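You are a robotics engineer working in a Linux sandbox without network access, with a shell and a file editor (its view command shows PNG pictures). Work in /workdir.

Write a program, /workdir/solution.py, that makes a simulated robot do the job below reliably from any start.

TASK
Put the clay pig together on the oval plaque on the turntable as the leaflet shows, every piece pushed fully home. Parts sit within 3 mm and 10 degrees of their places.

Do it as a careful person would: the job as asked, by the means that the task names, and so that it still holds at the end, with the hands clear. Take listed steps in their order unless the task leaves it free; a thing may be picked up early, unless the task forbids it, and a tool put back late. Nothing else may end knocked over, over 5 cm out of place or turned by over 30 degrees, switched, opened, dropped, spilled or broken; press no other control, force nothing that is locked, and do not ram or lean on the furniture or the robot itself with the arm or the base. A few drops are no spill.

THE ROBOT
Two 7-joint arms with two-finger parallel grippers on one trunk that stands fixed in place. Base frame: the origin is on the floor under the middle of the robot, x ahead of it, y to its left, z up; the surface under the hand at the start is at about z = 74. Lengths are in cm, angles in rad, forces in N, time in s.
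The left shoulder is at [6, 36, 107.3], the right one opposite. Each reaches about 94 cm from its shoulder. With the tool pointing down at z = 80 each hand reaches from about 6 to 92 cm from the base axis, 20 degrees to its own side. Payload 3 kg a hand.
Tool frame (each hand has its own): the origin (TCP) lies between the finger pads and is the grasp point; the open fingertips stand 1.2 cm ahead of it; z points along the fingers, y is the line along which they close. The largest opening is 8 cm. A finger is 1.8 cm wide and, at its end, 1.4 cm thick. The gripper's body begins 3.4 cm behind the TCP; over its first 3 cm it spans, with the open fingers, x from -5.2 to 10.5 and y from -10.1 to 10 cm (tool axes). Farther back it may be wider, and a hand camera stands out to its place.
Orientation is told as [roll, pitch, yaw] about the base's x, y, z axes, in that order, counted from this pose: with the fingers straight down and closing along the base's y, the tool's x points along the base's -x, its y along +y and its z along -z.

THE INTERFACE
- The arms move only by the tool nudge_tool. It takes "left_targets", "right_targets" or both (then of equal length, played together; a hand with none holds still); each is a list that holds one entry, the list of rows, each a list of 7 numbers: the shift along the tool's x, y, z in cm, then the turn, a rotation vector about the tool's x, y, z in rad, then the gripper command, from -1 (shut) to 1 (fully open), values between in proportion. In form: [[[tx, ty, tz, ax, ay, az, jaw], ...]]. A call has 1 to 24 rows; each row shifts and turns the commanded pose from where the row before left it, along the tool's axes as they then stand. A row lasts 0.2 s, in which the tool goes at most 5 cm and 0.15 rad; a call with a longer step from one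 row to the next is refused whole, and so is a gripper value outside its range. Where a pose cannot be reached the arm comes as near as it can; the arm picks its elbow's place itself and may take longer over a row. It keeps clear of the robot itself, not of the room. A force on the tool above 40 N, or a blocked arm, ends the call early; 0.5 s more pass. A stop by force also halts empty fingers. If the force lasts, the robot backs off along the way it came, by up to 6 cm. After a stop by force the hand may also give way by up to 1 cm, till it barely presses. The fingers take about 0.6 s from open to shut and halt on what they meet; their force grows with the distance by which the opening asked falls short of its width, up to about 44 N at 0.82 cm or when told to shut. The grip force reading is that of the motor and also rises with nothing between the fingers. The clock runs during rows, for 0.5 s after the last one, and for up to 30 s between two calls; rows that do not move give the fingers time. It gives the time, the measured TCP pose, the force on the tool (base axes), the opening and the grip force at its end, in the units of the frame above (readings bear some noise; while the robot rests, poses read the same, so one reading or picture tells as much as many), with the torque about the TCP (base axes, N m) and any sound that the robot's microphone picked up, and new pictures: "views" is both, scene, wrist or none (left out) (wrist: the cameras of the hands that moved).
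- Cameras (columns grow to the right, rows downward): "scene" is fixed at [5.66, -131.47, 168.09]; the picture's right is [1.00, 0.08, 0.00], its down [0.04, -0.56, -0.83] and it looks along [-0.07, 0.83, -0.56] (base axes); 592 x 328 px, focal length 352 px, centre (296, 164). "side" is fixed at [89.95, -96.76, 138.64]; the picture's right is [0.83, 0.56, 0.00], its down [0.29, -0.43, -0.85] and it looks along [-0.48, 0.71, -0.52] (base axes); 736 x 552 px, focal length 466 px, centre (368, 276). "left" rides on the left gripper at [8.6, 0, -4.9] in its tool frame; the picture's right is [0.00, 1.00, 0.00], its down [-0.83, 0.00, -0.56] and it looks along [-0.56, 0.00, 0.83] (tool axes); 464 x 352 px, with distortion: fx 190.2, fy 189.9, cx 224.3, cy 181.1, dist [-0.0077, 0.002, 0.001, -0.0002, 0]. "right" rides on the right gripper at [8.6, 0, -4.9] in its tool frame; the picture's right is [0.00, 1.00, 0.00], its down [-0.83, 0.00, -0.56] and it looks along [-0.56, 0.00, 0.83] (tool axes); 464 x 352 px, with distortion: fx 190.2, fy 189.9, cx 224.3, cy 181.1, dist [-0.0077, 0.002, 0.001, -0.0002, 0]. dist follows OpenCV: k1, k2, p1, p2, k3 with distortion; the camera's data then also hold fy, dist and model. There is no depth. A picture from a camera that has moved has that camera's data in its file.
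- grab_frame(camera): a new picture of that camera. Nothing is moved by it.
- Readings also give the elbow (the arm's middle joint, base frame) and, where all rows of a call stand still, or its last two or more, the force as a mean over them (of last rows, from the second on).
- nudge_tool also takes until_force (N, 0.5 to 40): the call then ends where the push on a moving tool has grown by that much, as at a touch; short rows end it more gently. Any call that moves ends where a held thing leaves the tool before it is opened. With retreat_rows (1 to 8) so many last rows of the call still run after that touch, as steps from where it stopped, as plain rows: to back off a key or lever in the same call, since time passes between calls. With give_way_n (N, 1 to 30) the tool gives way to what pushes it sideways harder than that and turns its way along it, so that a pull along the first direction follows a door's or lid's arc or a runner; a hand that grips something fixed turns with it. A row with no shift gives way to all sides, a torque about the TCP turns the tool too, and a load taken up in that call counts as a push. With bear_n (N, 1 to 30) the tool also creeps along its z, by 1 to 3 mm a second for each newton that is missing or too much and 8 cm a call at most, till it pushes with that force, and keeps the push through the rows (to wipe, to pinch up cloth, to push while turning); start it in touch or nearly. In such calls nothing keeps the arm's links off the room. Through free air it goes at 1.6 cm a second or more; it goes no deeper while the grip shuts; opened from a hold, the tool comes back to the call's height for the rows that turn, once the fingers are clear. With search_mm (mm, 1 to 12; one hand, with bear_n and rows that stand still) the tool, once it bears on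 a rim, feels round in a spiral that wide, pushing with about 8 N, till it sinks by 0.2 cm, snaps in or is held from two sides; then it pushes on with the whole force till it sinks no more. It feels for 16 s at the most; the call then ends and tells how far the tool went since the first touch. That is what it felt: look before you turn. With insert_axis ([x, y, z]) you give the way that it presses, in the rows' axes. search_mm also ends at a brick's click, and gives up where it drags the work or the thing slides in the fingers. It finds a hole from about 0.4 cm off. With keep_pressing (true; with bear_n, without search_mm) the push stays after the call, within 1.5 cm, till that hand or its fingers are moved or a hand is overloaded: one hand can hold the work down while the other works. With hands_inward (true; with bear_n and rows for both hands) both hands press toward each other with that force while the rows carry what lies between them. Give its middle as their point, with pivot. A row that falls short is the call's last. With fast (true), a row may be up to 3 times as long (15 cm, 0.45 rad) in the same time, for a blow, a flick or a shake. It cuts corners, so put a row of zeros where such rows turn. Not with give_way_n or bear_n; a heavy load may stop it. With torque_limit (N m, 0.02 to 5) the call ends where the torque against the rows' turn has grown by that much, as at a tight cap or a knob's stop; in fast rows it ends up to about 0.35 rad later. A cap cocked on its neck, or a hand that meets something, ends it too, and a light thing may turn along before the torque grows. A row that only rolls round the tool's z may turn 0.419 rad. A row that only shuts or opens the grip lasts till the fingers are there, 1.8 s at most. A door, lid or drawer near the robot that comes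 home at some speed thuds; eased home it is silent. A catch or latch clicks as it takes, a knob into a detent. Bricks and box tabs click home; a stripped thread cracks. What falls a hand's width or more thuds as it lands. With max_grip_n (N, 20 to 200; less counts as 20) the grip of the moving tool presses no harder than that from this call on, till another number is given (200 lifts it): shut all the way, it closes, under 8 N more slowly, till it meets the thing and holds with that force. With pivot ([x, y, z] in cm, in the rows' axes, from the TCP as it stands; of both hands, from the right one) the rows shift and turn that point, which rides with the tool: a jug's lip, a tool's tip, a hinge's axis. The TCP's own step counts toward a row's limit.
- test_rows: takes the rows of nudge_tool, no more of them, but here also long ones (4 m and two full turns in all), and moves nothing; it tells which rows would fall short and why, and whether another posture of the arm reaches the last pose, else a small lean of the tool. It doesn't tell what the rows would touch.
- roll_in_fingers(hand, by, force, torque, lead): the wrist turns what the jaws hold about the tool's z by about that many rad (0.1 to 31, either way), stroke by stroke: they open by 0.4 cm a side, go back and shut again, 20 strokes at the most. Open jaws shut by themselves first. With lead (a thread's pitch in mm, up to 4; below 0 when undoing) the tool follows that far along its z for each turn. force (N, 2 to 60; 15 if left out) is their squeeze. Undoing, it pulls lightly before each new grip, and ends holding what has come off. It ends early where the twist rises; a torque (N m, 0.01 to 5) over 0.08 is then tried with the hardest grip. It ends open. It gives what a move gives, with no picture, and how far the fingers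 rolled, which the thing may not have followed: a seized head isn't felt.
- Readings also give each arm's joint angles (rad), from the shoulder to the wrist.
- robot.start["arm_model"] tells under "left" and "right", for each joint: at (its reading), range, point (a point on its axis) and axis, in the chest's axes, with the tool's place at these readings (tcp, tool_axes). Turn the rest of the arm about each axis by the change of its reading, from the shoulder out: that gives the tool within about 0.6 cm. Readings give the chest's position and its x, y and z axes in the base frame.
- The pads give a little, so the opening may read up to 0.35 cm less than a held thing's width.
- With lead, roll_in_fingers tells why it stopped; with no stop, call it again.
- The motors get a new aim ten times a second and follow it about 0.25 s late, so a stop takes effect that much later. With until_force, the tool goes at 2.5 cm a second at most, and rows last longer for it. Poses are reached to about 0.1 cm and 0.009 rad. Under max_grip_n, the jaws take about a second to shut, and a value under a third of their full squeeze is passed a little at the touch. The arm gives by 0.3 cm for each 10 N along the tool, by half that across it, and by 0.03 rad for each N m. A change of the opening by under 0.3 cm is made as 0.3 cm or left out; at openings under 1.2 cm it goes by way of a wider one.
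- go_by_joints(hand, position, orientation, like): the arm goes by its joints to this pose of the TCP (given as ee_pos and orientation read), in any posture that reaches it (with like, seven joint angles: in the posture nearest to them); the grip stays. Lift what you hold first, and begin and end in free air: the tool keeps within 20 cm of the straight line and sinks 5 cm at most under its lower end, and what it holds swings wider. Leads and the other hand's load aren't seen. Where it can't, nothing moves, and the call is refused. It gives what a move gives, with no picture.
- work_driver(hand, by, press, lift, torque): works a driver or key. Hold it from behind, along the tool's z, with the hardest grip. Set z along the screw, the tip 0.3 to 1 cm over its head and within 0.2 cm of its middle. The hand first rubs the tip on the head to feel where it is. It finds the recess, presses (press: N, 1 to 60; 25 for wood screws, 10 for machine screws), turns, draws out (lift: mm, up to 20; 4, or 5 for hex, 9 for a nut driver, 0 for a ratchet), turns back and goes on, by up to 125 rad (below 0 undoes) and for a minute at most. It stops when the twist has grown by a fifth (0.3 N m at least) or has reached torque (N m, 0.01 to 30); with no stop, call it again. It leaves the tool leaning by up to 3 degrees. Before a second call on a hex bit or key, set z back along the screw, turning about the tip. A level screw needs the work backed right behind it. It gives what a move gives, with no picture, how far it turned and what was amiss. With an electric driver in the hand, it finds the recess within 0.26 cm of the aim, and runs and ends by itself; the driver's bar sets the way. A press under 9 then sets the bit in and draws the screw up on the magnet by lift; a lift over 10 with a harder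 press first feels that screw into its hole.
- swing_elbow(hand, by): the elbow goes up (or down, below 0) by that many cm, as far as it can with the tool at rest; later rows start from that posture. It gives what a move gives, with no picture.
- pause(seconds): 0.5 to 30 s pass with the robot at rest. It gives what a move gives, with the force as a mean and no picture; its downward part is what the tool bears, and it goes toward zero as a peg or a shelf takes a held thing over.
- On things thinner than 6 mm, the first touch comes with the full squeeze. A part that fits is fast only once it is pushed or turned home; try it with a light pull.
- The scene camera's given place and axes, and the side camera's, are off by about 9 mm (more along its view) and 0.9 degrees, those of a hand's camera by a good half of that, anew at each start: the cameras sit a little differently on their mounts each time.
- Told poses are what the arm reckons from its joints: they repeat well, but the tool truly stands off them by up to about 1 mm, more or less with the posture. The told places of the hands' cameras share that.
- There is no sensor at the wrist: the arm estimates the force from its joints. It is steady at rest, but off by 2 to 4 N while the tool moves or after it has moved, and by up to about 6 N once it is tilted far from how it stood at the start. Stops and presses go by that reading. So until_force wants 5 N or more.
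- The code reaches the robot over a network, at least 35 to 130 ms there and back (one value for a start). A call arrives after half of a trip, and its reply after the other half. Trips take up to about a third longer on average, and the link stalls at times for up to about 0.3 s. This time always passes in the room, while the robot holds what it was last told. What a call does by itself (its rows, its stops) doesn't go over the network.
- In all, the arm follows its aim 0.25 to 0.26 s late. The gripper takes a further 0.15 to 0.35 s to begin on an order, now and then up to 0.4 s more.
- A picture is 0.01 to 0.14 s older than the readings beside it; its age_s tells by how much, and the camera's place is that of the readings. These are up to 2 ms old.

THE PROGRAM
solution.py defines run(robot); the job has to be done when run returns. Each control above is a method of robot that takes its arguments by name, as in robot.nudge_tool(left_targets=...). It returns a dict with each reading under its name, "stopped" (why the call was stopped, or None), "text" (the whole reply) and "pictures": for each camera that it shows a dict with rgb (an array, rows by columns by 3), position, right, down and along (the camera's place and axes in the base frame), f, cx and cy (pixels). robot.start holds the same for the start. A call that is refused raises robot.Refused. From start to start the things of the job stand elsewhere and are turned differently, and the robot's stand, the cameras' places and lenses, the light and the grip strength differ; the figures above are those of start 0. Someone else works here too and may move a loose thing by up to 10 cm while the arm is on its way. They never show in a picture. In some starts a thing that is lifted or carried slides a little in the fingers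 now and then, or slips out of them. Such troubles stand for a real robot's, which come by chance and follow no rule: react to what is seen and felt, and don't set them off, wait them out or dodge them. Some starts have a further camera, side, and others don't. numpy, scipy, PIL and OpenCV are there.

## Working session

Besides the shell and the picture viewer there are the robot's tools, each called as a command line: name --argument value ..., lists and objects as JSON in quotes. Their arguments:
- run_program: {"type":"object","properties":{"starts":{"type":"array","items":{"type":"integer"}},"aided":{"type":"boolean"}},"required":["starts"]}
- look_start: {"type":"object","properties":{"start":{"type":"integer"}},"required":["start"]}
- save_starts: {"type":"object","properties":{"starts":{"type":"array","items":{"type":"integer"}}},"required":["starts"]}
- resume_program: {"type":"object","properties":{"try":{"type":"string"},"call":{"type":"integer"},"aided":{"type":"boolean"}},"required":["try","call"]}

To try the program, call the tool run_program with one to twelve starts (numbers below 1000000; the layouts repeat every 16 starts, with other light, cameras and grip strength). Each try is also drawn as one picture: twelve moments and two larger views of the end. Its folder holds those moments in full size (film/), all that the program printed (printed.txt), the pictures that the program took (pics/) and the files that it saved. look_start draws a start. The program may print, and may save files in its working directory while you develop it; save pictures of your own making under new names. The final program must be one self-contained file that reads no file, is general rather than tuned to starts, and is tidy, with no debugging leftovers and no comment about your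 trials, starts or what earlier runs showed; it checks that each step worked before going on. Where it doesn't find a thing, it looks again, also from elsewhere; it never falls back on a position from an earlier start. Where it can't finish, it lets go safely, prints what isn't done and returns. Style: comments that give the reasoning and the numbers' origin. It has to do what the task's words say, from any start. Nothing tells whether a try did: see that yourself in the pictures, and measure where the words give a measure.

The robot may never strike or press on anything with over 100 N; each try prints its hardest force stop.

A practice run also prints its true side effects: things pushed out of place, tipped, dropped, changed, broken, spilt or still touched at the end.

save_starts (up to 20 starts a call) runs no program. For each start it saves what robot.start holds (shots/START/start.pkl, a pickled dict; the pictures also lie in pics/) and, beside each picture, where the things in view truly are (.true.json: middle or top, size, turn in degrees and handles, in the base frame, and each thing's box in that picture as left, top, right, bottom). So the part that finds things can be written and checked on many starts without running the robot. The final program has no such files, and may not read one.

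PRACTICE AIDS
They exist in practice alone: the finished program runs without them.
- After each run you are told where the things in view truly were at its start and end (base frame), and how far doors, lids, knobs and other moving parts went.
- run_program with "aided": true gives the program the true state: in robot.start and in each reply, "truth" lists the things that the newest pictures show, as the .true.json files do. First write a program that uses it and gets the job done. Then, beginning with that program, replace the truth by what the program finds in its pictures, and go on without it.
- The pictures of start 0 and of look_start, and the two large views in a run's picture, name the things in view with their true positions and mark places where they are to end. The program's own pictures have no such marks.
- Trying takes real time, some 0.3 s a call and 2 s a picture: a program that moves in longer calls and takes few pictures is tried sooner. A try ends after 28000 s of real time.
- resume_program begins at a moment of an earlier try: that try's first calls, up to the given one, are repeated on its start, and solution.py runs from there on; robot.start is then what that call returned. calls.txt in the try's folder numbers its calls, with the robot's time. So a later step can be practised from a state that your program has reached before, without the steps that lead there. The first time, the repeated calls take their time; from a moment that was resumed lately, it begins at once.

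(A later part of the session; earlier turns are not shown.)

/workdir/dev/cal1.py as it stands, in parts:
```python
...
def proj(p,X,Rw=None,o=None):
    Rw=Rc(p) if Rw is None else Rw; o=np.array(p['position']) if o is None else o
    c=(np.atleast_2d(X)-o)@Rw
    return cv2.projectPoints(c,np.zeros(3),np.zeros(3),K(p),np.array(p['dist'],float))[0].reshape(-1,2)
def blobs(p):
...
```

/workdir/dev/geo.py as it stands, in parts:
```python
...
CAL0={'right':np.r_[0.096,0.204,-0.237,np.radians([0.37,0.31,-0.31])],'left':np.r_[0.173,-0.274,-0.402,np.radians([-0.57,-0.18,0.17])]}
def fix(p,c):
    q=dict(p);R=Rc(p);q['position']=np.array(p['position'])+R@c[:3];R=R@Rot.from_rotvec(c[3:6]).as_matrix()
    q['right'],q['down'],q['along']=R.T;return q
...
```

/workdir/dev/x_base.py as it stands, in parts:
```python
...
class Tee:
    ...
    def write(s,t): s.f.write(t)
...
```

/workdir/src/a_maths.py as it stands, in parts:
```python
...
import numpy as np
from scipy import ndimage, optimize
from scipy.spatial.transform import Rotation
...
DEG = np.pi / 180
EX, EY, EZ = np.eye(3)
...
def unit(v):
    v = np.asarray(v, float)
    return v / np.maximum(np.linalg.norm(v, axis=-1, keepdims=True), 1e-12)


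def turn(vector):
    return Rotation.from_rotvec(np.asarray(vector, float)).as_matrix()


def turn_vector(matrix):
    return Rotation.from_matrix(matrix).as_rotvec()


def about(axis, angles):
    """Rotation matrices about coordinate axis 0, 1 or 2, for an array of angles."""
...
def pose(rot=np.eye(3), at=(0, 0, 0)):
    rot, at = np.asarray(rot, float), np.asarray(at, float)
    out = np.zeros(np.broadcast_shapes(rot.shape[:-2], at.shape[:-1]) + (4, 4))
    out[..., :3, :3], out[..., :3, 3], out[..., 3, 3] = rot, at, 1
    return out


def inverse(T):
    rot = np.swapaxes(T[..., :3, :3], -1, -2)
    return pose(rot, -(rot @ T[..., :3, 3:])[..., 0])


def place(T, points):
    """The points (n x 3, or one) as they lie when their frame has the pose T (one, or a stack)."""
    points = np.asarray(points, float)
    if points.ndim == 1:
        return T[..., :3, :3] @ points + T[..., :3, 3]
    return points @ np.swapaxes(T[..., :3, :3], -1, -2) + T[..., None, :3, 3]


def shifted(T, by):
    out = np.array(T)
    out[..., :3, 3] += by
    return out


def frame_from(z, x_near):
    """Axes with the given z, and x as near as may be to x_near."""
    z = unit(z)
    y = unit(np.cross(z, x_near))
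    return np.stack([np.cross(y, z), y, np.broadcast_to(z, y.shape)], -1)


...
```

View /workdir/v/a.png

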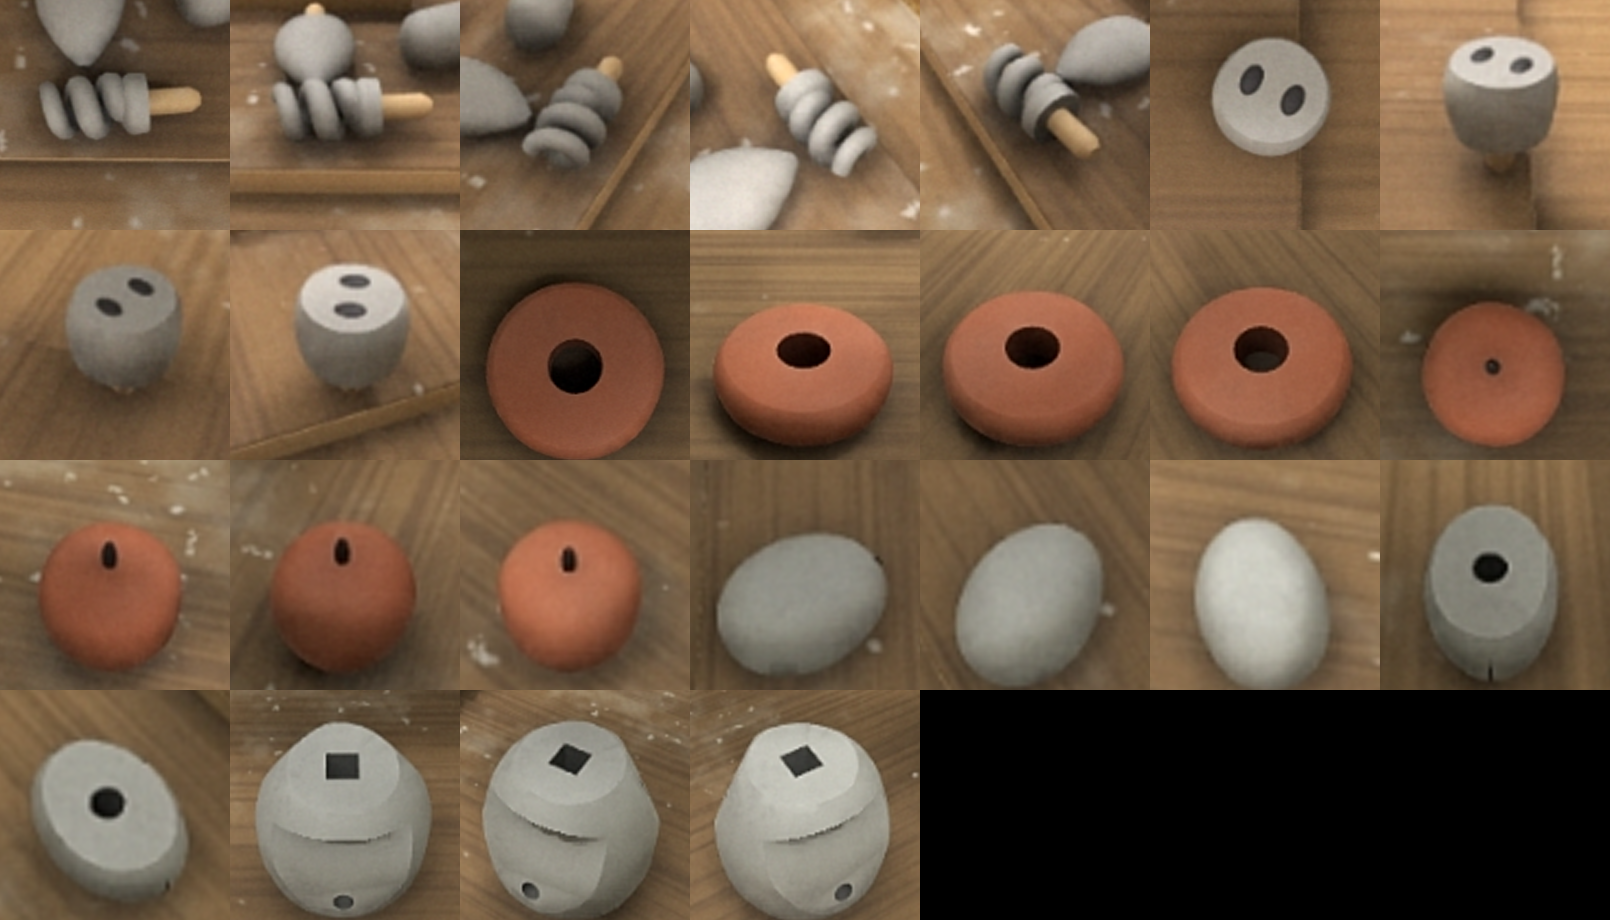

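```bash
cd /workdir
sed -i 's/^from scipy import ndimage, optimize/from scipy import interpolate, ndimage, optimize\nfrom scipy.spatial import ConvexHull/' src/a_maths.py
cat > src/c_solid.py <<'E'
# ----------------------------------------------------------------------------------------------
# Shapes: every thing is a few convex solids, each of one colour
# ----------------------------------------------------------------------------------------------
class Solid:
    def __init__(self, points, colour):
        hull = ConvexHull(points)
        self.points, self.colour = np.asarray(points, float)[hull.vertices], colour
        self.planes = np.unique(hull.equations.round(5), axis=0)
        self.middle = (self.points.min(0) + self.points.max(0)) / 2
        self.radius = np.linalg.norm(self.points - self.middle, axis=1).max()

    def entry(self, origin, rays):
        """How far along each unit ray from origin the solid begins; infinite where it is missed."""
        out = np.full(len(rays), np.inf)
        along = rays @ (self.middle - origin)
        near = np.sum((self.middle - origin) ** 2) - along ** 2 < self.radius ** 2
        if near.any():
            slope = rays[near] @ self.planes[:, :3].T
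            t = -(self.planes[:, :3] @ origin + self.planes[:, 3]) / np.where(slope == 0, 1e-12, slope)
            first, last = np.where(slope < 0, t, -np.inf).max(1), np.where(slope >= 0, t, np.inf).min(1)
            out[near] = np.where((first < last) & (last > 0), first, np.inf)
        return out


def lathe(profile, stretch=1.0, sides=28, rings=0):
    """Points of a shape turned about z from (height, radius) pairs; stretch scales its y."""
    z, r = np.array(profile, float).T
    if rings:
        steps = np.linspace(0, len(z) - 1, rings)
        z, r = interpolate.CubicSpline(np.arange(len(z)), np.c_[z, r])(steps).T
    a = 2 * np.pi * np.arange(sides) / sides
    return np.stack([np.outer(r, np.cos(a)), stretch * np.outer(r, np.sin(a)),
                     np.outer(z, np.ones(sides))], -1).reshape(-1, 3)


def ball(at, radii):
    a = np.linspace(0.15, np.pi - 0.15, 7)
    return lathe(np.c_[np.cos(a), np.sin(a)], sides=12) * radii * 1.015 + at


def box(low, high):
    return np.array(list(itertools.product(*zip(low, high))), float)


def cut(points, faces):
    """The points with all that stands beyond the faces (poses, z outward) pressed flat onto them."""
    for face in faces:
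        points = points - np.outer(np.maximum((points - face[:3, 3]) @ face[:3, 2], 0), face[:3, 2])
    return points


def mark(face, radius, stretch=1.0, sides=14):
    """A dark spot on a face: the mouth of a hole or a painted mark."""
    return Solid(place(face, lathe([(0, radius), (0.03, radius)], stretch, sides)), "dark")


def face_at(at, azimuth, elevation):
    """A face of the pig, which looks along -y; azimuth 90 is its +x side (degrees). The face's z
    points outward and its x lies level, or across the pig where it faces sideways or up."""
    a, e = azimuth * DEG, elevation * DEG
    out = np.array([np.sin(a) * np.cos(e), -np.cos(a) * np.cos(e), np.sin(e)])
    return pose(frame_from(out, EX), at)


@dataclass
class Thing:
    kind: str
    solids: list
    T: np.ndarray


E
cat > src/e_view.py <<'E'
# ----------------------------------------------------------------------------------------------
# Pictures, and fitting shapes to their edges
# ----------------------------------------------------------------------------------------------
def step(x):
    return 0.5 + 0.5 * np.tanh(x)


class View:
    """A hand camera's picture. Colours are told by ratios, which shade leaves alone: warmth,
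    log(R / B), is 0.6 on the wood and 0.1 on the clay; redness is 0 on both and 0.27 on red parts."""

    def __init__(self, picture, mount=np.eye(4), balance=(1, 1, 1)):
        axes = np.array([picture["right"], picture["down"], picture["along"]], float).T
        self.told = pose(Rotation.from_matrix(axes).as_matrix(), picture["position"])
        self.T = self.told @ mount
        self.focal = np.array([picture["f"], picture.get("fy", picture["f"])])
        self.centre = np.array([picture["cx"], picture["cy"]])
        self.dist = np.array(picture.get("dist", np.zeros(5)), float)
        self.rgb = picture["rgb"] * np.array(balance, np.float32)
        self.size = np.array(self.rgb.shape[1::-1])
        self.screens = []           # the fingers: things that hide others in this picture only

    def project(self, points, T=None):
        """Pixels of points given in the base frame, or in a frame with the pose T."""
        p = place(inverse(self.T) if T is None else inverse(self.T) @ T, points)
        return self.pixels(p)

    def pixels(self, p):
        depth = np.maximum(p[..., 2], 0.5)
        x, y = p[..., 0] / depth, p[..., 1] / depth
        k1, k2, p1, p2, k3 = self.dist
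        r = np.minimum(x * x + y * y, 4)
        grow = 1 + r * (k1 + r * (k2 + r * k3))
        return np.stack([x * grow + 2 * p1 * x * y + p2 * (r + 2 * x * x),
                         y * grow + p1 * (r + 2 * y * y) + 2 * p2 * x * y], -1) * self.focal + self.centre

    def rays(self, pixels):
        flat = (pixels - self.centre) / self.focal
        for _ in range(2):
            flat = flat + (pixels - self.pixels(np.c_[flat, np.ones(len(flat))])) / self.focal
        return unit(np.c_[flat, np.ones(len(flat))] @ self.T[:3, :3].T)

    def holds(self, pixels, border=2):
        return np.all((pixels > border) & (pixels < self.size - 1 - border), -1)

    def sample(self, pixels, image=None):
        flat = pixels.reshape(-1, 2).astype(np.float32)
        image = self.rgb if image is None else image
        out = [cv2.remap(image, flat[None, i:i + 30000], None, cv2.INTER_LINEAR,
                         borderMode=cv2.BORDER_REPLICATE)[0] for i in range(0, len(flat), 30000)]
        return np.concatenate(out).reshape(pixels.shape[:-1] + image.shape[2:])


def tones(rgb):
    """Lightness, warmth and redness. The 6 keeps the grain of dark pixels out of the ratios."""
    r, g, b = np.moveaxis(np.log(rgb + 6), -1, 0)
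    return (r + g + b) / 3, r - b, (r - g) - 0.62 * (g - b)


def looks_like(colour, light, warmth, redness):
    if colour in ("clay", "white"):
        return step((0.38 - warmth) / 0.07) * step((0.14 - redness) / 0.05)
    if colour == "red":
        return step((redness - 0.13) / 0.05)
    if colour == "wood":
        return step((warmth - 0.27) / 0.08) * step((0.15 - redness) / 0.05)
    return np.ones_like(light)


def first_hits(things, origin, rays, but=None):
    """For each ray the distance to the first solid that it meets, and that solid's colour."""
    distance, colour = np.full(len(rays), np.inf), np.full(len(rays), "", "U5")
    for thing in things:
        own, own_rays = place(inverse(thing.T), origin), rays @ thing.T[:3, :3]
        for solid in thing.solids:
            if but is None or thing is not but[0] or solid is not but[1]:
                t = solid.entry(own, own_rays)
                colour[t < distance] = solid.colour
                distance = np.minimum(distance, t)
    return distance, colour


def outline(view, thing, others, spacing=2.0):
    """The thing's edges as they should show: points in its own frame, the outward direction in the
    picture, and the colour inside. Hidden edges are left out, and those against the same colour."""
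    points, normals, colours = [np.zeros((0, 3))], [np.zeros((0, 2))], []
    eye = view.T[:3, 3]
    around = [thing] + view.screens + list(others)
    for solid in thing.solids:
        uv = view.project(solid.points, thing.T)
        ring = cv2.convexHull(uv.astype(np.float32), returnPoints=False).ravel()
        ring = np.r_[ring, ring[0]]
        length = np.r_[0, np.cumsum(np.linalg.norm(np.diff(uv[ring], axis=0), axis=1))]
        if length[-1] < 5 or not view.holds(uv).any():
            continue
        count = int(np.clip(length[-1] / spacing, 8, 110))
        s = (np.arange(count) + 0.5) * length[-1] / count
        ahead, behind = (np.c_[[np.interp((s + d) % length[-1], length, c) for c in uv[ring].T]].T
                         for d in (0.7, -0.7))
        normal = unit((ahead - behind) @ [[0, -1], [1, 0]])
        own = np.c_[[np.interp(s, length, c) for c in solid.points[ring].T]].T
        world, pixels = place(thing.T, own), view.project(own, thing.T)
        keep = view.holds(pixels, 3)
        if not keep.any():
            continue
        own, normal, world, pixels = own[keep], normal[keep], world[keep], pixels[keep]
        far = np.linalg.norm(world - eye, axis=1)
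        distance, colour = first_hits(around, eye, view.rays(np.r_[pixels, pixels + 1.5 * normal]), (thing, solid))
        (on, beside), behind = distance.reshape(2, -1), colour[len(own):]
        keep = (on > far - 0.04) & (beside > far - 0.6) & (behind != solid.colour)
        points.append(own[keep])
        normals.append(normal[keep])
        colours += [solid.colour] * keep.sum()
    return np.concatenate(points), np.concatenate(normals), np.array(colours, "U5")


def find_edges(view, pixels, normals, colours, reach):
    """For each expected edge point: how many pixels outward the edge really is, and a weight."""
    offsets = np.arange(-np.ceil(reach) - 2, np.ceil(reach) + 2.1, 0.5)
    line = pixels[:, None] + offsets[:, None] * normals[:, None]
    beside = 0.7 * normals[:, None] @ [[0, -1], [1, 0]]
    rgb = (view.sample(line - beside) + view.sample(line + beside)) / 2
    tone = np.stack(tones(rgb), -1)
    inner, change = tone[:, 1:-7], tone[:, 6:-2] - tone[:, 2:-6]
    strength = np.linalg.norm(change * [0.8, 1.6, 3.0], axis=-1)
    for colour in set(colours):
        rows = colours == colour
        if colour == "dark":
            strength[rows] = np.maximum(change[rows, :, 0], 0)
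        else:
            strength[rows] *= looks_like(colour, *np.moveaxis(inner[rows], -1, 0))
    best = np.argmax(strength * np.exp(-0.5 * (offsets[4:-4] / reach) ** 2), 1)
    rows = np.arange(len(pixels))
    # The edge lies where the colour is halfway between those 2 px to either side.
    window = rgb[rows[:, None], best[:, None] + np.arange(9)]
    span = window[:, :2].mean(1) - window[:, -2:].mean(1)
    share = np.einsum("nsc,nc->ns", window - window[:, -2:].mean(1)[:, None], span)
    share /= np.maximum(np.sum(span ** 2, 1), 1)[:, None]
    fine = np.clip(0.5 * share[:, 1:-1].sum(1) - 1.75, -1, 1)
    return offsets[4:-4][best] + fine, step((strength[rows, best] - 0.16) / 0.06)


def match_edges(view, thing, others, reach):
    """The thing's outline points, their outward directions, where the edges are and their weights."""
    points, normals, colours = outline(view, thing, others)
    if not len(points):
        return points, normals, normals, np.zeros(0)
    pixels = view.project(points, thing.T)
    offsets, weights = find_edges(view, pixels, normals, colours, reach)
    return points, normals, pixels + offsets[:, None] * normals, weights


E
cat > dev/shapefit.py <<'E'
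import pickle,sys,glob
for f in['a_maths','c_solid','e_view']: exec(open(f'/workdir/src/{f}.py').read())
np.set_printoptions(precision=3,suppress=True,linewidth=170)
def M(v): return pose(turn(v[3:6]),v[:3])
def overlay(view,things,half,X,n=260,extra=()):
    c=view.project(np.array([X],float))[0];r=half*view.focal[0]/place(inverse(view.T),np.array(X,float))[2]*1.15;k=n/2/r
    A=np.array([[k,0,n/2-k*c[0]],[0,k,n/2-k*c[1]]])
    im=cv2.warpAffine(np.clip(view.rgb[:,:,::-1],0,255).astype(np.uint8),A,(n,n),flags=cv2.INTER_CUBIC)
    for t in things:
        p,nn,col=outline(view,t,[o for o in list(things)+list(extra) if o is not t])
        for u in (view.project(p,t.T)@A[:,:2].T+A[:,2]) if len(p) else []: cv2.circle(im,tuple((u*8).round().astype(int)),7,(0,255,0),-1,cv2.LINE_AA,3)
    return im
def sheet(ims,cols,name='/workdir/v/a.png'):
    ims=list(ims)
    while len(ims)%cols: ims.append(ims[0]*0)
    cv2.imwrite(name,np.vstack([np.hstack(ims[i:i+cols]) for i in range(0,len(ims),cols)]))
def dowel(p): return Solid(lathe([(-p[0],p[1]-p[2]),(-p[0]+p[3],p[1]),(0,p[1])],sides=16),'wood')
def prof(z,r,top=None,**k): return lathe(list(zip(z,r)),rings=2*len(z)-1,**k)
DW=[1.2,.27,.12,.17]
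def b_arm(p): return [Solid(prof([0,.7,1.5,2.1,p[6]-.35,p[6]-.1,p[6]],[*p[:6],.03]),'clay'),dowel(p[7:11])]
def b_ear(p): return [Solid(prof([0,.4,.9,1.5,2.1,p[6]],p[:6],stretch=p[7]),'clay'),dowel(DW)]
def b_hat(p): return [Solid(prof([0,.5,1.1,1.7,2.4],p[:5]),'red'),Solid(ball([0,0,p[5]],p[6]),'white'),dowel(DW)]
def b_snout(p): return [Solid(prof([0,p[3]/2,p[3]],p[:3]),'clay'),dowel(DW)]+[mark(pose(at=[s*p[4],0,p[3]]),p[5],p[6]) for s in(1,-1)]
def b_trot(p): return [Solid(prof([0,.4,.9,1.4,p[6]-.3,p[6]-.08,p[6]],[*p[:6],.03],stretch=p[7]),'clay'),mark(pose(about(0,np.pi)),p[8])]
def b_apple(p): return [Solid(prof([0,.4,1.0,1.6,p[6]-.35,p[6]-.08,p[6]],[*p[:6],.05]),'red'),Solid(ball([0,0,p[7]],[p[8],p[8],p[9]]),'dark')]
def b_collar(p): return [Solid(prof([0,p[3]/2,p[3]],p[:3]),'red'),mark(pose(at=[0,0,p[3]]),p[4])]
def b_body(p):
    F=[face_at([s*p[8],-p[9],p[10]],s*p[11]*50,p[12]*50) for s in(1,-1)];Tl=face_at([0,p[13],p[14]],180,p[15]*50)
    P=cut(prof([0,.6,1.4,2.3,3.3,4.4,p[7]],p[:7]),F)
    return [Solid(cut(P,[Tl]),'clay'),Solid(np.c_[P[:,:2],np.maximum(P[:,2],3.4)][P[:,2]>3.2],'clay'),mark(pose(about(2,np.pi/4),[0,0,p[7]]),p[17],sides=4)]+[mark(f,p[16]) for f in F+[Tl]]
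def b_head(p):
    F=[face_at([s*p[8],0,p[9]],s*90,p[10]*50) for s in(1,-1)]+[face_at([0,-p[11],p[12]],0,p[13]*50),pose(at=[0,0,p[7]])]
    P=cut(prof([0,.5,1.2,2.1,3.1,4.0,p[7]],p[:7]),F)
    return [Solid(P,'clay')]+[mark(f,p[14]) for f in F]+[Solid(ball([s*p[15],-p[16],p[17]],p[18]),'dark') for s in(1,-1)]
def b_plaque(p):
    top=p[0]
    S=[Solid(lathe([(0,p[1]),(top-.35,p[1]),(top,p[1]-.3)],p[2],48),'white'),Solid(np.r_[box([-p[3],p[4]-p[3],top],[p[3],p[4]+p[3],10-p[5]]),box([-.17,p[4]-.17,9.9],[.17,p[4]+.17,10])],'wood')]
    for x,y in[(p[6],-p[7]),(-p[6],-p[7]),(p[8],-p[9])]: S.append(Solid(lathe([(top,p[10]),(p[11]-.17,p[10]),(p[11],p[10]-.12)],sides=16)+[x,y,0],'wood'))
    return S
def support(solids,T,view,pts,nrm,uv,sid):
    "signed distance of the found edge points from the model outline"
    r=np.zeros(len(pts))
    for i,s in enumerate(solids):
        m=sid==i
        if m.any():
            q=view.project(s.points,T);h=cv2.convexHull(q.astype(np.float32),returnPoints=False).ravel();q=q[h]
            e=unit((np.roll(q,-1,0)-q)@[[0,-1],[1,0]])
            r[m]=(uv[m]@e.T-np.sum(e*q,1)).max(1)
    return r
def fit(build,p0,insts,prior=.15,reaches=(5,3,2,2),cal=None):
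    "insts: [T, free mask(6), views]"
    p=np.array(p0,float);prior=np.broadcast_to(prior,p.shape)
    for reach in reaches:
        S=build(p);obs=[]
        for k,(T,free,V) in enumerate(insts):
            for v in V:
                t=Thing('',S,T);pts,nrm,uv,w=match_edges(v,t,[],reach)
                if not len(pts): continue
                sid=np.argmin([np.abs((pts@s.planes[:,:3].T+s.planes[:,3]).max(1))+ (0 if s.colour!='clay' else .004) for s in S],0)
                obs.append((k,v,pts,nrm,uv,w,sid))
        def res(x):
            S=build(x[:len(p)]);d=x[len(p):].reshape(-1,6)
            Ts=[pose(turn(d[k,3:]*i[1][3:])@i[0][:3,:3],i[0][:3,3]+d[k,:3]*i[1][:3]) for k,i in enumerate(insts)]
            res.T=Ts
            return np.concatenate([w*support(S,Ts[k],v,pts,nrm,uv,sid) for k,v,pts,nrm,uv,w,sid in obs]+[(x[:len(p)]-p0)/prior*.3,d.ravel()*.5])
        x0=np.r_[p,np.zeros(6*len(insts))]
        def jac(x):
            r=res(x);return np.array([(res(x+e*.004)-r)/.004 for e in np.eye(len(x))]).T
        s=optimize.least_squares(res,x0,jac,loss='cauchy',f_scale=reach/5,max_nfev=6);r=res(s.x);p=s.x[:len(p)]
        for i,T in zip(insts,res.T): i[0]=T
    print(build.__name__,p,'mad',round(np.median(np.abs(r))*1.48,2),len(r))
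    for i in insts: print('    ',i[0][:3,3],i[0][:3,2],round(np.degrees(np.arctan2(i[0][1,0],i[0][0,0])),1))
    return p
E
cat > dev/sf1.py <<'E'
exec(open('/workdir/dev/shapefit.py').read())
sys.path.insert(0,'/workdir/dev')
import cal1,geo
L6=pickle.load(open('runs/006_start0/log.pkl','rb'));L8=pickle.load(open('runs/008_start2/log.pkl','rb'))
HB=np.array([[59.1+a,-38+b,76.7] for a,b in [(0,0),(-6,-6),(-6,0),(-6,6),(6,-6),(6,0),(6,6)]]);ob=[]
for l in L8:
    if l['tag']=='cal':
        p=l['pic'];B=cal1.blobs(p);uv=geo.proj(p,HB)
        for j in range(7):
            d=np.linalg.norm(B-uv[j],axis=1)
            if d.min()<14: ob.append((p,j,B[d.argmin()]))
s=optimize.least_squares(lambda x:np.concatenate([geo.proj(geo.fix(p,x[:6]),HB[j]+x[6:])[0]-uv for p,j,uv in ob]),np.zeros(9),loss='soft_l1',f_scale=.4);print(s.x,np.median(abs(s.fun))*1.48)
C={(0,'right'):M(geo.CAL0['right']),(0,'left'):M(np.r_[.017,-.432,-.226,np.radians([-.58,.04,.15])]),(2,'right'):M(s.x[:6]),(2,'left'):np.eye(4)}
def VV(st,tag,hand=None): return [View(l['pic'],C[st,l['hand']]) for l in (L6 if st==0 else L8) if l['tag']==tag and hand in(None,l['hand'])]
def TT(c,yaw,tilt,mid): R=about(2,yaw*DEG)@about(0,tilt*DEG);return pose(R,np.array(c)-R[:,2]*mid)
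ALL=np.ones(6);UP=np.array([1,1,1,0,0,1.]);XY=np.array([1,1,1,0,0,0.])
ims=[]
def show(b,p,insts,half,mid,k=3):
    for T,_,V in insts:
        for v in V[1:1+k]: ims.append(overlay(v,[Thing('',b(p),T)],half,place(T,np.array([0,0,mid]))))
if __name__=='__main__':
  I=[[TT((75.4,-32.4,75.7),146,89,.85),ALL,VV(0,'ears')],[TT((47.9,-26.5,76.05),0,0,.85),XY,VV(0,'trio')[1:]]]
  p=fit(b_arm,[.66,.75,.8,.78,.62,.35,2.9]+DW,I);show(b_arm,p,I,2.4,.85,2)
  I=[[TT((76,-39.6,75.5),124,90,.75),ALL,VV(0,'ears')],[TT((75.7,-36,75.5),17,90,.75),ALL,VV(0,'ears')]]
  p=fit(b_ear,[.88,1.02,1.05,.9,.55,.1,2.7,.57],I);show(b_ear,p,I,2.4,.75,1)
  I=[[TT((52.6,-29.5,76.95),0,0,.85),XY,VV(0,'trio')]]
  p=fit(b_hat,[.88,.9,.8,.58,.25,2.62,.3],I);show(b_hat,p,I,2.4,.85,2)
  I=[[TT((51.2,-22.8,76.25),179,180,.15),XY,VV(0,'trio')],[TT((52.9,-53.3,76.25),-116,0,.15),UP,VV(2,'snout')]]
  p=fit(b_snout,[1.0,1.1,.95,1.5,.43,.2,1.45],I);show(b_snout,p,I,2,.15,2)
  I=[[TT((72.15,23.05,74.9),-90,0,0),XY,VV(0,'body')]]
  p=fit(b_body,[1.9,2.4,2.7,2.75,2.55,2.1,1.55,5.5,1.69,1.56,3.6,.85,.4,2.6,1.5,.3,.3,.6],I);show(b_body,p,I,3.4,2.7,3)
  I=[[TT((72.15,34.05,74.9),-90,0,0),XY,VV(0,'head')[:4]]]
  p=fit(b_head,[1.6,2.1,2.5,2.65,2.45,1.85,1.0,4.65,1.95,3.75,.7,2.35,2.14,.3,.3,1.15,2.05,3.57,.27],I);show(b_head,p,I,3.2,2.3,3)
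  I=[[TT((65.1,0,80.9),-90,0,0),XY,VV(0,'plq','right')]]
  p=fit(b_plaque,[1.3,7.95,.78,.4,1.3,.3,2.9,3.0,5.7,.3,.275,2.5],I,.4,(6,4,3,2,2));show(b_plaque,p,I,7,3,3)
  sheet(ims,7)
E
time python3 dev/sf1.py
```

```text
[ 0.132  0.079 -0.695  0.005  0.003 -0.001 -0.016  0.024 -0.026] 0.18139069035764663
b_arm [0.699 0.833 0.865 0.827 0.681 0.218 3.037 1.252 0.282 0.144 0.218] mad 0.45 914
     [ 74.88  -33.131  75.594] [0.545 0.839 0.017] 146.8
     [ 47.87  -26.587  75.135] [0. 0. 1.] 0.0
b_ear [0.856 1.023 1.089 0.989 0.672 0.17  2.716 0.493] mad 0.49 1092
     [ 75.391 -40.15   75.432] [ 0.829  0.56  -0.002] 124.0
     [ 75.426 -35.364  75.46 ] [ 0.291 -0.957  0.   ] 16.9
b_hat [0.904 0.904 0.849 0.701 0.45  2.989 0.277] mad 0.45 382
     [ 52.616 -29.602  76.022] [0. 0. 1.] 0.0
b_snout [1.04  1.146 1.01  1.458 0.421 0.198 1.447] mad 0.39 878
     [ 51.211 -22.831  76.304] [ 0.  0. -1.] 179.0
     [ 52.896 -53.269  76.13 ] [0. 0. 1.] -116.4
b_body [ 1.574  2.302  2.74   2.798  2.751  2.462  1.59   5.771  1.72   1.559  3.86   0.915  0.507  2.605  1.5    0.278 -0.284  0.593] mad 0.43 1319
     [72.186 23.046 74.609] [0. 0. 1.] -90.0
b_head [1.485 2.066 2.518 2.734 2.602 2.198 1.238 4.751 1.945 3.86  0.815 2.368 2.233 0.382 0.29  1.148 2.032 3.635 0.24 ] mad 0.33 727
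     [72.207 34.057 74.825] [0. 0. 1.] -90.0
b_plaque [ 1.029  8.016  0.787  0.383  1.209  0.545  2.778  3.011  5.741 -0.024  0.272  2.397] mad 0.26 1511
     [65.133 -0.042 81.097] [0. 0. 1.] -90.0
real	0m15.352s
user	0m23.909s
sys	0m0.263s
```

View /workdir/v/a.png

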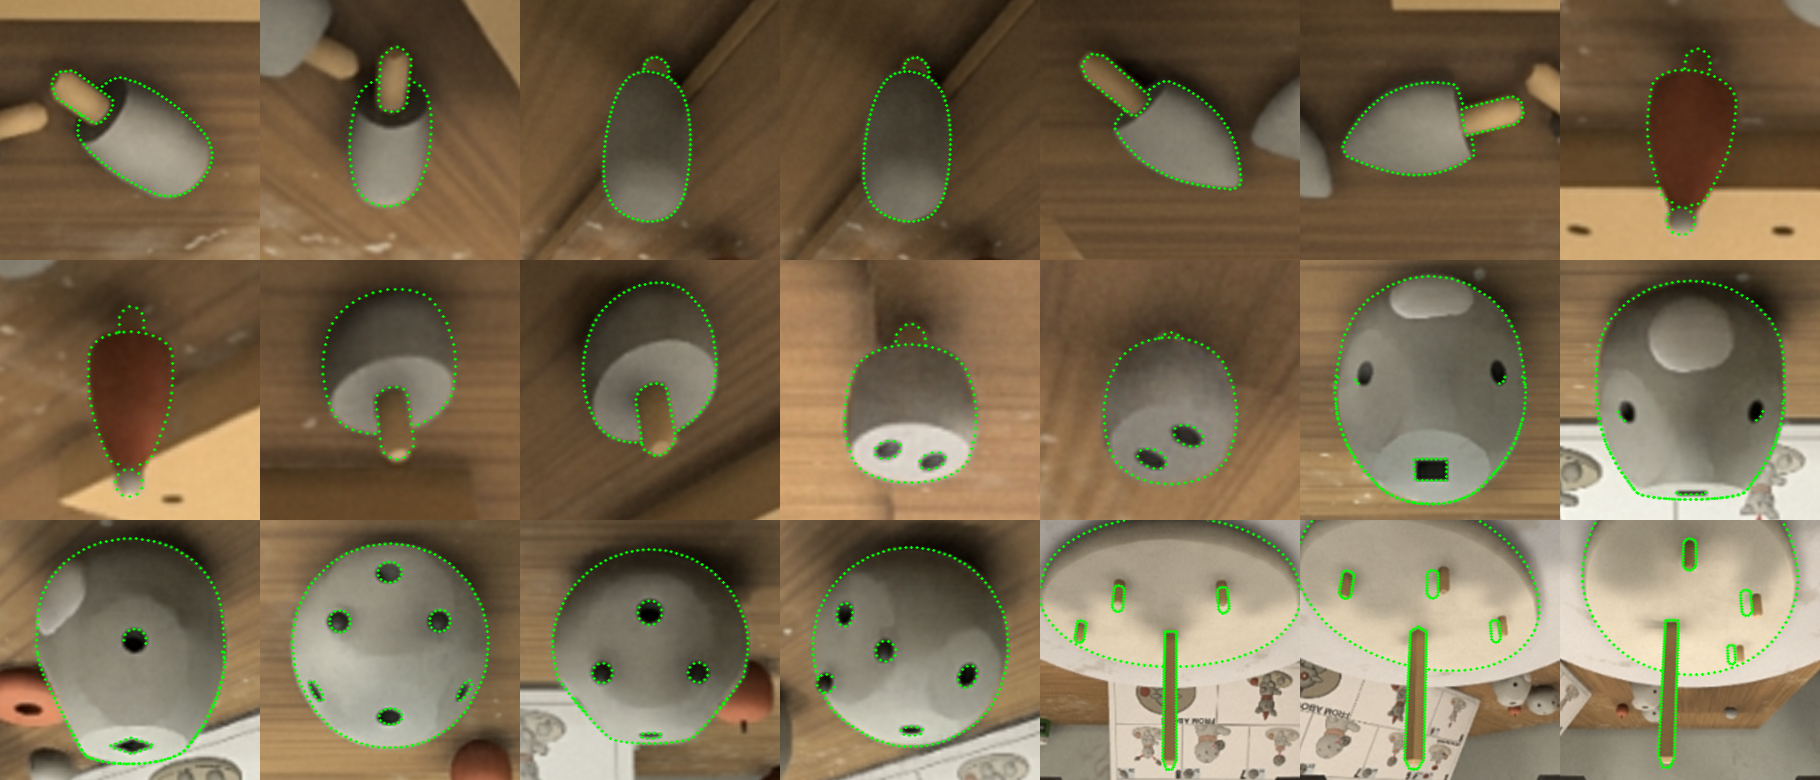

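```bash
cd /workdir; cat >> src/e_view.py <<'E'
def belief(shift, swing, axes=np.eye(3)):
    """The weight of a first guess, from its spread along (cm) and about (rad) three axes."""
    both = np.kron(np.eye(2), axes)
    return both @ np.diag(1 / np.r_[np.broadcast_to(shift, 3), np.broadcast_to(swing, 3)] ** 2) @ both.T


def middle(thing):
    return place(thing.T, thing.solids[0].middle)


def fit(things, views, others, beliefs, reaches=(4, 2.5, 1.5), mount_belief=None):
    """Moves the things till their outlines lie on the pictures' edges, looking as many pixels to
    either side as each of reaches says. With mount_belief the camera's seat on its hand is
    corrected too. Returns, for each thing, how many outline points found their edge, of how many."""
    count = len(things) + (mount_belief is not None)
    weight = np.zeros((6 * count, 6 * count))
    for i, block in enumerate(list(beliefs) + [mount_belief] * (mount_belief is not None)):
        weight[6 * i:6 * i + 6, 6 * i:6 * i + 6] = block
    moved = np.zeros(6 * count)
    for reach in reaches:
        matches = [(i, view, *match_edges(view, thing, [t for t in things if t is not thing] + list(others), reach))
                   for i, thing in enumerate(things) for view in views]
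        for _ in range(4):
            normal, pull, tally = weight.copy(), -weight @ moved, np.zeros((len(things), 2))
            for i, view, points, normals, edges, trust in matches:
                world = place(things[i].T, points)
                p = place(inverse(view.T), world)
                miss = np.sum((edges - view.pixels(p)) * normals, 1)
                slope = normals * view.focal / p[:, 2:]
                slope = np.c_[slope, -np.sum(slope * p[:, :2], 1) / p[:, 2]]
                in_base = slope @ view.T[:3, :3].T
                rows = np.zeros((len(p), 6 * count))
                rows[:, 6 * i:6 * i + 6] = np.c_[in_base, np.cross(world - middle(things[i]), in_base)]
                if mount_belief is not None:
                    rows[:, -6:] = -np.c_[slope, np.cross(p, slope)]
                # Wrong edges are many pixels off and right ones a fraction of one.
                w = trust / (1 + (miss / (0.4 * reach)) ** 2)
                normal += rows.T @ (w[:, None] * rows)
                pull += rows.T @ (w * miss)
                tally[i] += np.sum(trust * np.exp(-0.5 * (miss / 0.8) ** 2)), len(miss)
            change = np.linalg.solve(normal, pull)
            moved += change
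            for thing, d in zip(things, change.reshape(-1, 6)):
                pivot = middle(thing)
                thing.T = pose(turn(d[3:]), pivot + d[:3]) @ shifted(thing.T, -pivot)
            if mount_belief is not None:
                for view in views:
                    view.T = view.T @ pose(turn(change[-3:]), change[-6:-3])
    return tally


E
sed -i 's/^def fit(build/def sfit(build/' dev/shapefit.py; sed -i 's/p=fit(/p=sfit(/' dev/sf1.py
cat > dev/sf2.py <<'E'
src=open('/workdir/dev/sf1.py').read().split("if __name__")[0];exec(src)
XY0=np.array([1,1,0,0,0,0.])
I=[[TT((65.1,0,80.9),-90,0,0),XY0,VV(0,'plq','right')]]
pq=sfit(b_plaque,[1.25,8,.787,.39,1.2,.4,2.8,2.6,5.74,-.4,.275,2.6],I,.4,(6,4,3,2,2));show(b_plaque,pq,I,7,3,3)
I=[[TT((72.18,23.05,74.87),-90,0,0),XY0,VV(0,'body')]]
pb=sfit(b_body,[1.9,2.4,2.7,2.75,2.55,2.1,1.55,5.5,1.72,1.56,3.6,.9,.5,2.6,1.5,.3,.29,.6],I)
I=[[TT((72.2,34.05,74.87),-90,0,0),XY0,VV(0,'head')[:4]]]
ph=sfit(b_head,[1.6,2.1,2.5,2.65,2.45,1.85,1.0,4.65,1.95,3.75,.8,2.35,2.14,.38,.29,1.15,2.05,3.57,.24],I)
# calibrate start 2's left camera on body, head, plaque
V=[View(l['pic']) for l in L8 if l['hand']=='left']
early=V[:7]
body=Thing('body',b_body(pb),TT((67.1,13,74.9),-90,0,0));head=Thing('head',b_head(ph),TT((67.1,24,74.9),-90,0,0))
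tl=fit([body,head],V,[],[belief(.3,.01)]*2,(12,9,6,4,3,2,1.5),belief(.5,.01))
m=inverse(V[0].told)@V[0].T;print(tl,m[:3,3],turn_vector(m[:3,:3])/DEG,body.T[:3,3],head.T[:3,3]);C[2,'left']=m
I=[[body.T,XY0,VV(2,'back')],[TT((72.18,23.05,74.87),-90,0,0),XY0,VV(0,'body')]]
pb=sfit(b_body,pb,I,.2,(9,6,4,2,2));show(b_body,pb,I[:1],3.4,2.7,3)
I=[[TT((56.3,27.9,74.9),0,0,0),XY,VV(2,'collar')]]
p=sfit(b_collar,[1.75,2,1.75,1.1,.6],I);show(b_collar,p,I,2.6,.5,2)
I=[[TT((51.2,7.3,74.9),0,0,0),XY0,VV(2,'apple')]]
p=sfit(b_apple,[.9,1.2,1.3,1.2,.9,.5,2.4,2.6,.1,.35],I);show(b_apple,p,I,2,1.2,2)
I=[[TT((74.5,6.1,74.9),-65,0,0),np.array([1,1,0,0,0,1.]),VV(2,'trot')],[TT((80.4,16.8,75.05),-1,180,1.05),UP,VV(2,'trot2')],[TT((56.55,40.85,74.9),61,0,0),np.array([1,1,0,0,0,1.]),VV(0,'trotter')[1:]]]
p=sfit(b_trot,[.95,1.1,1.15,1.0,.7,.38,2.1,1.35,.28],I);show(b_trot,p,I,2,1,2)
def b_tail(p): return [Solid(lathe([(0,p[0]),(p[1],p[0])]),'clay'),Solid(lathe([(p[1],p[2]),(p[3]-.2,p[2]),(p[3],p[2]-.2)]),'clay'),dowel(DW)]
I=[[TT((44.8,-44.5,75.6),-175,90,.55),ALL,VV(2,'tail')]]
p=sfit(b_tail,[.65,.45,.68,2.3],I);show(b_tail,p,I,2,.6,3)
sheet(ims,6)
E
time python3 dev/sf2.py
```

```text
[ 0.132  0.079 -0.695  0.005  0.003 -0.001 -0.016  0.024 -0.026] 0.18139069035764663
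b_plaque [ 1.328  7.929  0.784  0.383  1.196  0.207  2.779  3.02   5.741 -0.013  0.272  2.594] mad 0.24 1512
     [65.143 -0.043 80.9  ] [0. 0. 1.] -90.0
b_body [1.84  2.502 2.772 2.786 2.712 2.354 1.583 5.518 1.742 1.592 3.632 0.927 0.547 2.629 1.506 0.304 0.289 0.591] mad 0.5 1283
     [72.186 23.055 74.87 ] [0. 0. 1.] -90.0
b_head [1.582 2.099 2.539 2.734 2.59  2.163 1.246 4.702 1.949 3.801 0.848 2.373 2.191 0.395 0.289 1.146 2.038 3.591 0.238] mad 0.33 728
     [72.208 34.056 74.87 ] [0. 0. 1.] -90.0
[[1285.955 2049.   ]
 [ 827.787 1323.   ]] [-0.035  0.424  0.46 ] [ 0.05  -0.001  0.031] [67.113 12.949 74.846] [67.106 23.961 74.808]Traceback (most recent call last):
  File "/workdir/dev/sf2.py", line 16, in <module>
    pb=sfit(b_body,pb,I,.2,(9,6,4,2,2));show(b_body,pb,I[:1],3.4,2.7,3)
  File "<string>", line 69, in sfit
    return func(*args, **kwargs)
    result = trf(vector_fun.fun, vector_fun.jac, x0, f0, J0, lb, ub, ftol, xtol,
                 gtol, max_nfev, x_scale, loss_function, tr_solver,
                 tr_options.copy(), verbose, callback=callback_wrapped)
    return trf_no_bounds(
        fun, jac, x0, f0, J0, ftol, xtol, gtol, max_nfev, x_scale,
        loss_function, tr_solver, tr_options, verbose, callback=callback)
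    f_new = fun(x_new)
    self._update_fun()
    ~~~~~~~~~~~~~~~~^^
    self.f = self.fun_wrapped(xp_copy(self.x))
             ~~~~~~~~~~~~~~~~^^^^^^^^^^^^^^^^^
    return np.atleast_1d(self.fun(x))
                         ~~~~~~~~^^^
    return self.f(x, *self.args, **self.kwargs)
           ~~~~~~^^^^^^^^^^^^^^^^^^^^^^^^^^^^^^
  File "<string>", line 62, in res
  File "<string>", line 30, in b_body
  File "<string>", line 6, in __init__
  File "scipy/spatial/_qhull.pyx", line 2492, in scipy.spatial._qhull.ConvexHull.__init__
  File "scipy/spatial/_qhull.pyx", line 356, in scipy.spatial._qhull._Qhull.__init__
scipy.spatial._qhull.QhullError: QH6154 Qhull precision error: Initial simplex is flat (facet 1 is coplanar with the interior point)

While executing:  | qhull i Qt
Options selected for Qhull 2020.2.r 2020/08/31:
  run-id 543796082  incidence  Qtriangulate  _pre-merge  _zero-centrum
  _max-width 5.6  Error-roundoff 6.4e-15  _one-merge 4.5e-14
  _near-inside 2.2e-13  Visible-distance 1.3e-14  U-max-coplanar 1.3e-14
  Width-outside 2.6e-14  _wide-facet 7.7e-14  _maxoutside 5.1e-14

The input to qhull appears to be less than 3 dimensional, or a
computation has overflowed.

Qhull could not construct a clearly convex simplex from points:
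- p331(v4):  0.77   2.7  0.54
- p343(v3): 4.7e-16   4.6   2.5
- p140(v2):   2.8     2 -0.15
- p154(v1):  -2.8     2 -0.15

The center point is coplanar with a facet, or a vertex is coplanar
with a neighboring facet.  The maximum round off error for
computing distances is 6.4e-15.  The center point, facets and distances
to the center point are as follows:

center point   0.1931    2.841   0.6858

facet p343 p140 p154 distance= -2.2e-16
facet p331 p140 p154 distance= -2.1e-15
facet p331 p343 p154 distance= -8.9e-16
facet p331 p343 p140 distance= -2e-15

These points either have a maximum or minimum x-coordinate, or
they maximize the determinant for k coordinates.  Trial points
are first selected from points that maximize a coordinate.

The min and max coordinates for each dimension are:
  0:    -2.792     2.792  difference= 5.583
  1:    0.2815     4.628  difference= 4.346
  2:    -1.913       2.5  difference= 4.413

If the input should be full dimensional, you have several options that
may determine an initial simplex:
  - use 'QJ'  to joggle the input and make it full dimensional
  - use 'QbB' to scale the points to the unit cube
  - use 'QR0' to randomly rotate the input for different maximum points
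  - use 'Qs'  to search all points for the initial simplex
  - use 'En'  to specify a maximum roundoff error less than 6.4e-15.
  - trace execution with 'T3' to see the determinant for each point.

If the input is lower dimensional:
  - use 'QJ' to joggle the input and make it full dimensional
  - use 'Qbk:0Bk:0' to delete coordinate k from the input.  You should
    pick the coordinate with the least range.  The hull will have the
    correct topology.
  - determine the flat containing the points, rotate the points
    into a coordinate plane, and delete the other coordinates.
  - add one or more points to make the input full dimensional.


real	0m12.548s
user	0m18.268s
sys	0m0.152s
```

View /workdir/v/a.png

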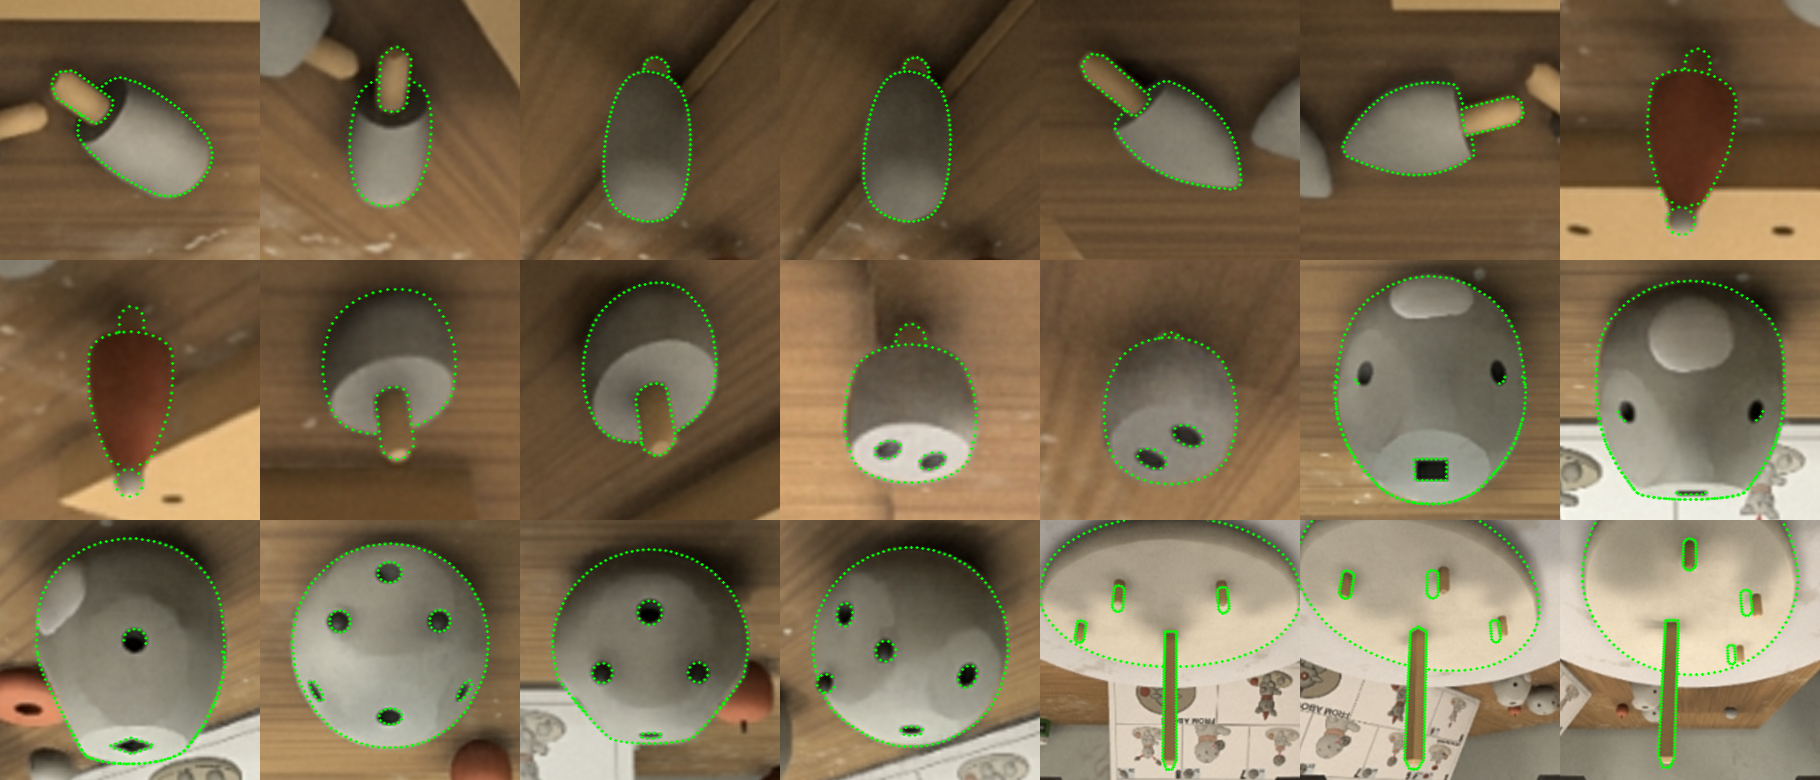

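```bash
cd /workdir; python3 - <<'E'
s=open('src/c_solid.py').read()
a=s.index('def cut(');b=s.index('def mark(')
s=s[:a]+'''def cut(points, faces):
    """The points, with those beyond the faces (poses, z outward) drawn in toward the middle."""
    centre = points.mean(0)
    for face in faces:
        over = (points - centre) @ face[:3, 2] / ((face[:3, 3] - centre) @ face[:3, 2])
        points = centre + (points - centre) / np.maximum(over, 1)[:, None]
    return points


'''+s[b:]
open('src/c_solid.py','w').write(s)
s=open('dev/shapefit.py').read()
s=s.replace("s=optimize.least_squares(res,x0,jac,loss='cauchy',f_scale=reach/5,max_nfev=6)","s=optimize.least_squares(res,x0,jac,loss='cauchy',f_scale=reach/5,max_nfev=6,bounds=(x0-.4,x0+.4))")
s=s.replace("P=cut(prof([0,.6,1.4,2.3,3.3,4.4,p[7]],p[:7]),F)","P=cut(prof([0,.6,1.4,2.3,3.3,4.4,p[7]],p[:7],sides=48),F)").replace("P=cut(prof([0,.5,1.2,2.1,3.1,4.0,p[7]],p[:7]),F)","P=cut(prof([0,.5,1.2,2.1,3.1,4.0,p[7]],p[:7],sides=48),F)")
s=s.replace("Solid(np.c_[P[:,:2],np.maximum(P[:,2],3.4)][P[:,2]>3.2],'clay')","Solid(P[(P[:,2]>3.7)&(P[:,1]>0)],'clay')")
open('dev/shapefit.py','w').write(s)
E
sed -i 's/2.8,2.6,5.74,-.4/2.8,3.6,5.74,0/; s/.9,.5,2.6,1.5,.3,.29,.6/.9,.5,2.6,1.3,.4,.29,.6/' dev/sf2.py; python3 dev/sf2.py 2>&1 | tail -32
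```

```text
[ 0.132  0.079 -0.695  0.005  0.003 -0.001 -0.016  0.024 -0.026] 0.18139069035764663
b_plaque [ 1.323  7.93   0.784  0.383  1.191  0.205  2.617  3.624  5.74  -0.008  0.275  2.586] mad 0.29 1511
     [65.148 -0.044 80.9  ] [0. 0. 1.] -90.0
b_body [1.293 2.492 2.766 2.786 2.702 2.343 1.589 5.514 1.699 1.58  3.628 0.922 0.526 2.818 1.336 0.442 0.277 0.592] mad 0.48 1342
     [72.186 23.049 74.87 ] [0. 0. 1.] -90.0
b_head [1.547 2.093 2.529 2.728 2.585 2.16  1.226 4.702 1.944 3.818 0.821 2.365 2.17  0.425 0.288 1.147 2.054 3.602 0.234] mad 0.32 738
     [72.206 34.058 74.87 ] [0. 0. 1.] -90.0
[[1142.031 1826.   ]
 [ 816.693 1335.   ]] [-0.038  0.439  0.448] [0.061 0.003 0.03 ] [67.101 12.94  74.87 ] [67.103 23.961 74.824]
b_body [-0.311  2.265  2.771  2.789  2.703  2.349  1.573  5.511  1.7    1.583  3.644  0.93   0.507  2.598  1.738  0.33   0.276  0.591] mad 0.48 1883
     [67.111 12.943 74.87 ] [ 0.003 -0.003  1.   ] -90.3
     [72.186 23.05  74.87 ] [0. 0. 1.] -90.0
b_collar [1.79  2.107 1.875 1.155 0.629] mad 0.6 599
     [56.299 27.857 74.813] [0. 0. 1.] 0.0
b_apple [0.856 1.093 1.294 1.319 1.105 0.546 2.512 2.624 0.131 0.355] mad 0.39 330
     [51.221  7.243 74.9  ] [0. 0. 1.] 0.0
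b_trot [0.622 1.121 1.209 1.146 0.858 0.316 2.249 1.364 0.284] mad 0.37 866
     [74.541  6.093 74.9  ] [0. 0. 1.] -66.4
     [80.426 16.701 76.255] [-0. -0. -1.] -1.3
     [56.586 40.853 74.9  ] [0. 0. 1.] 60.9
b_tail [0.646 0.575 0.667 2.19 ] mad 0.65 457
     [ 44.819 -45.042  75.648] [-0.074  0.997  0.022] -176.0
```

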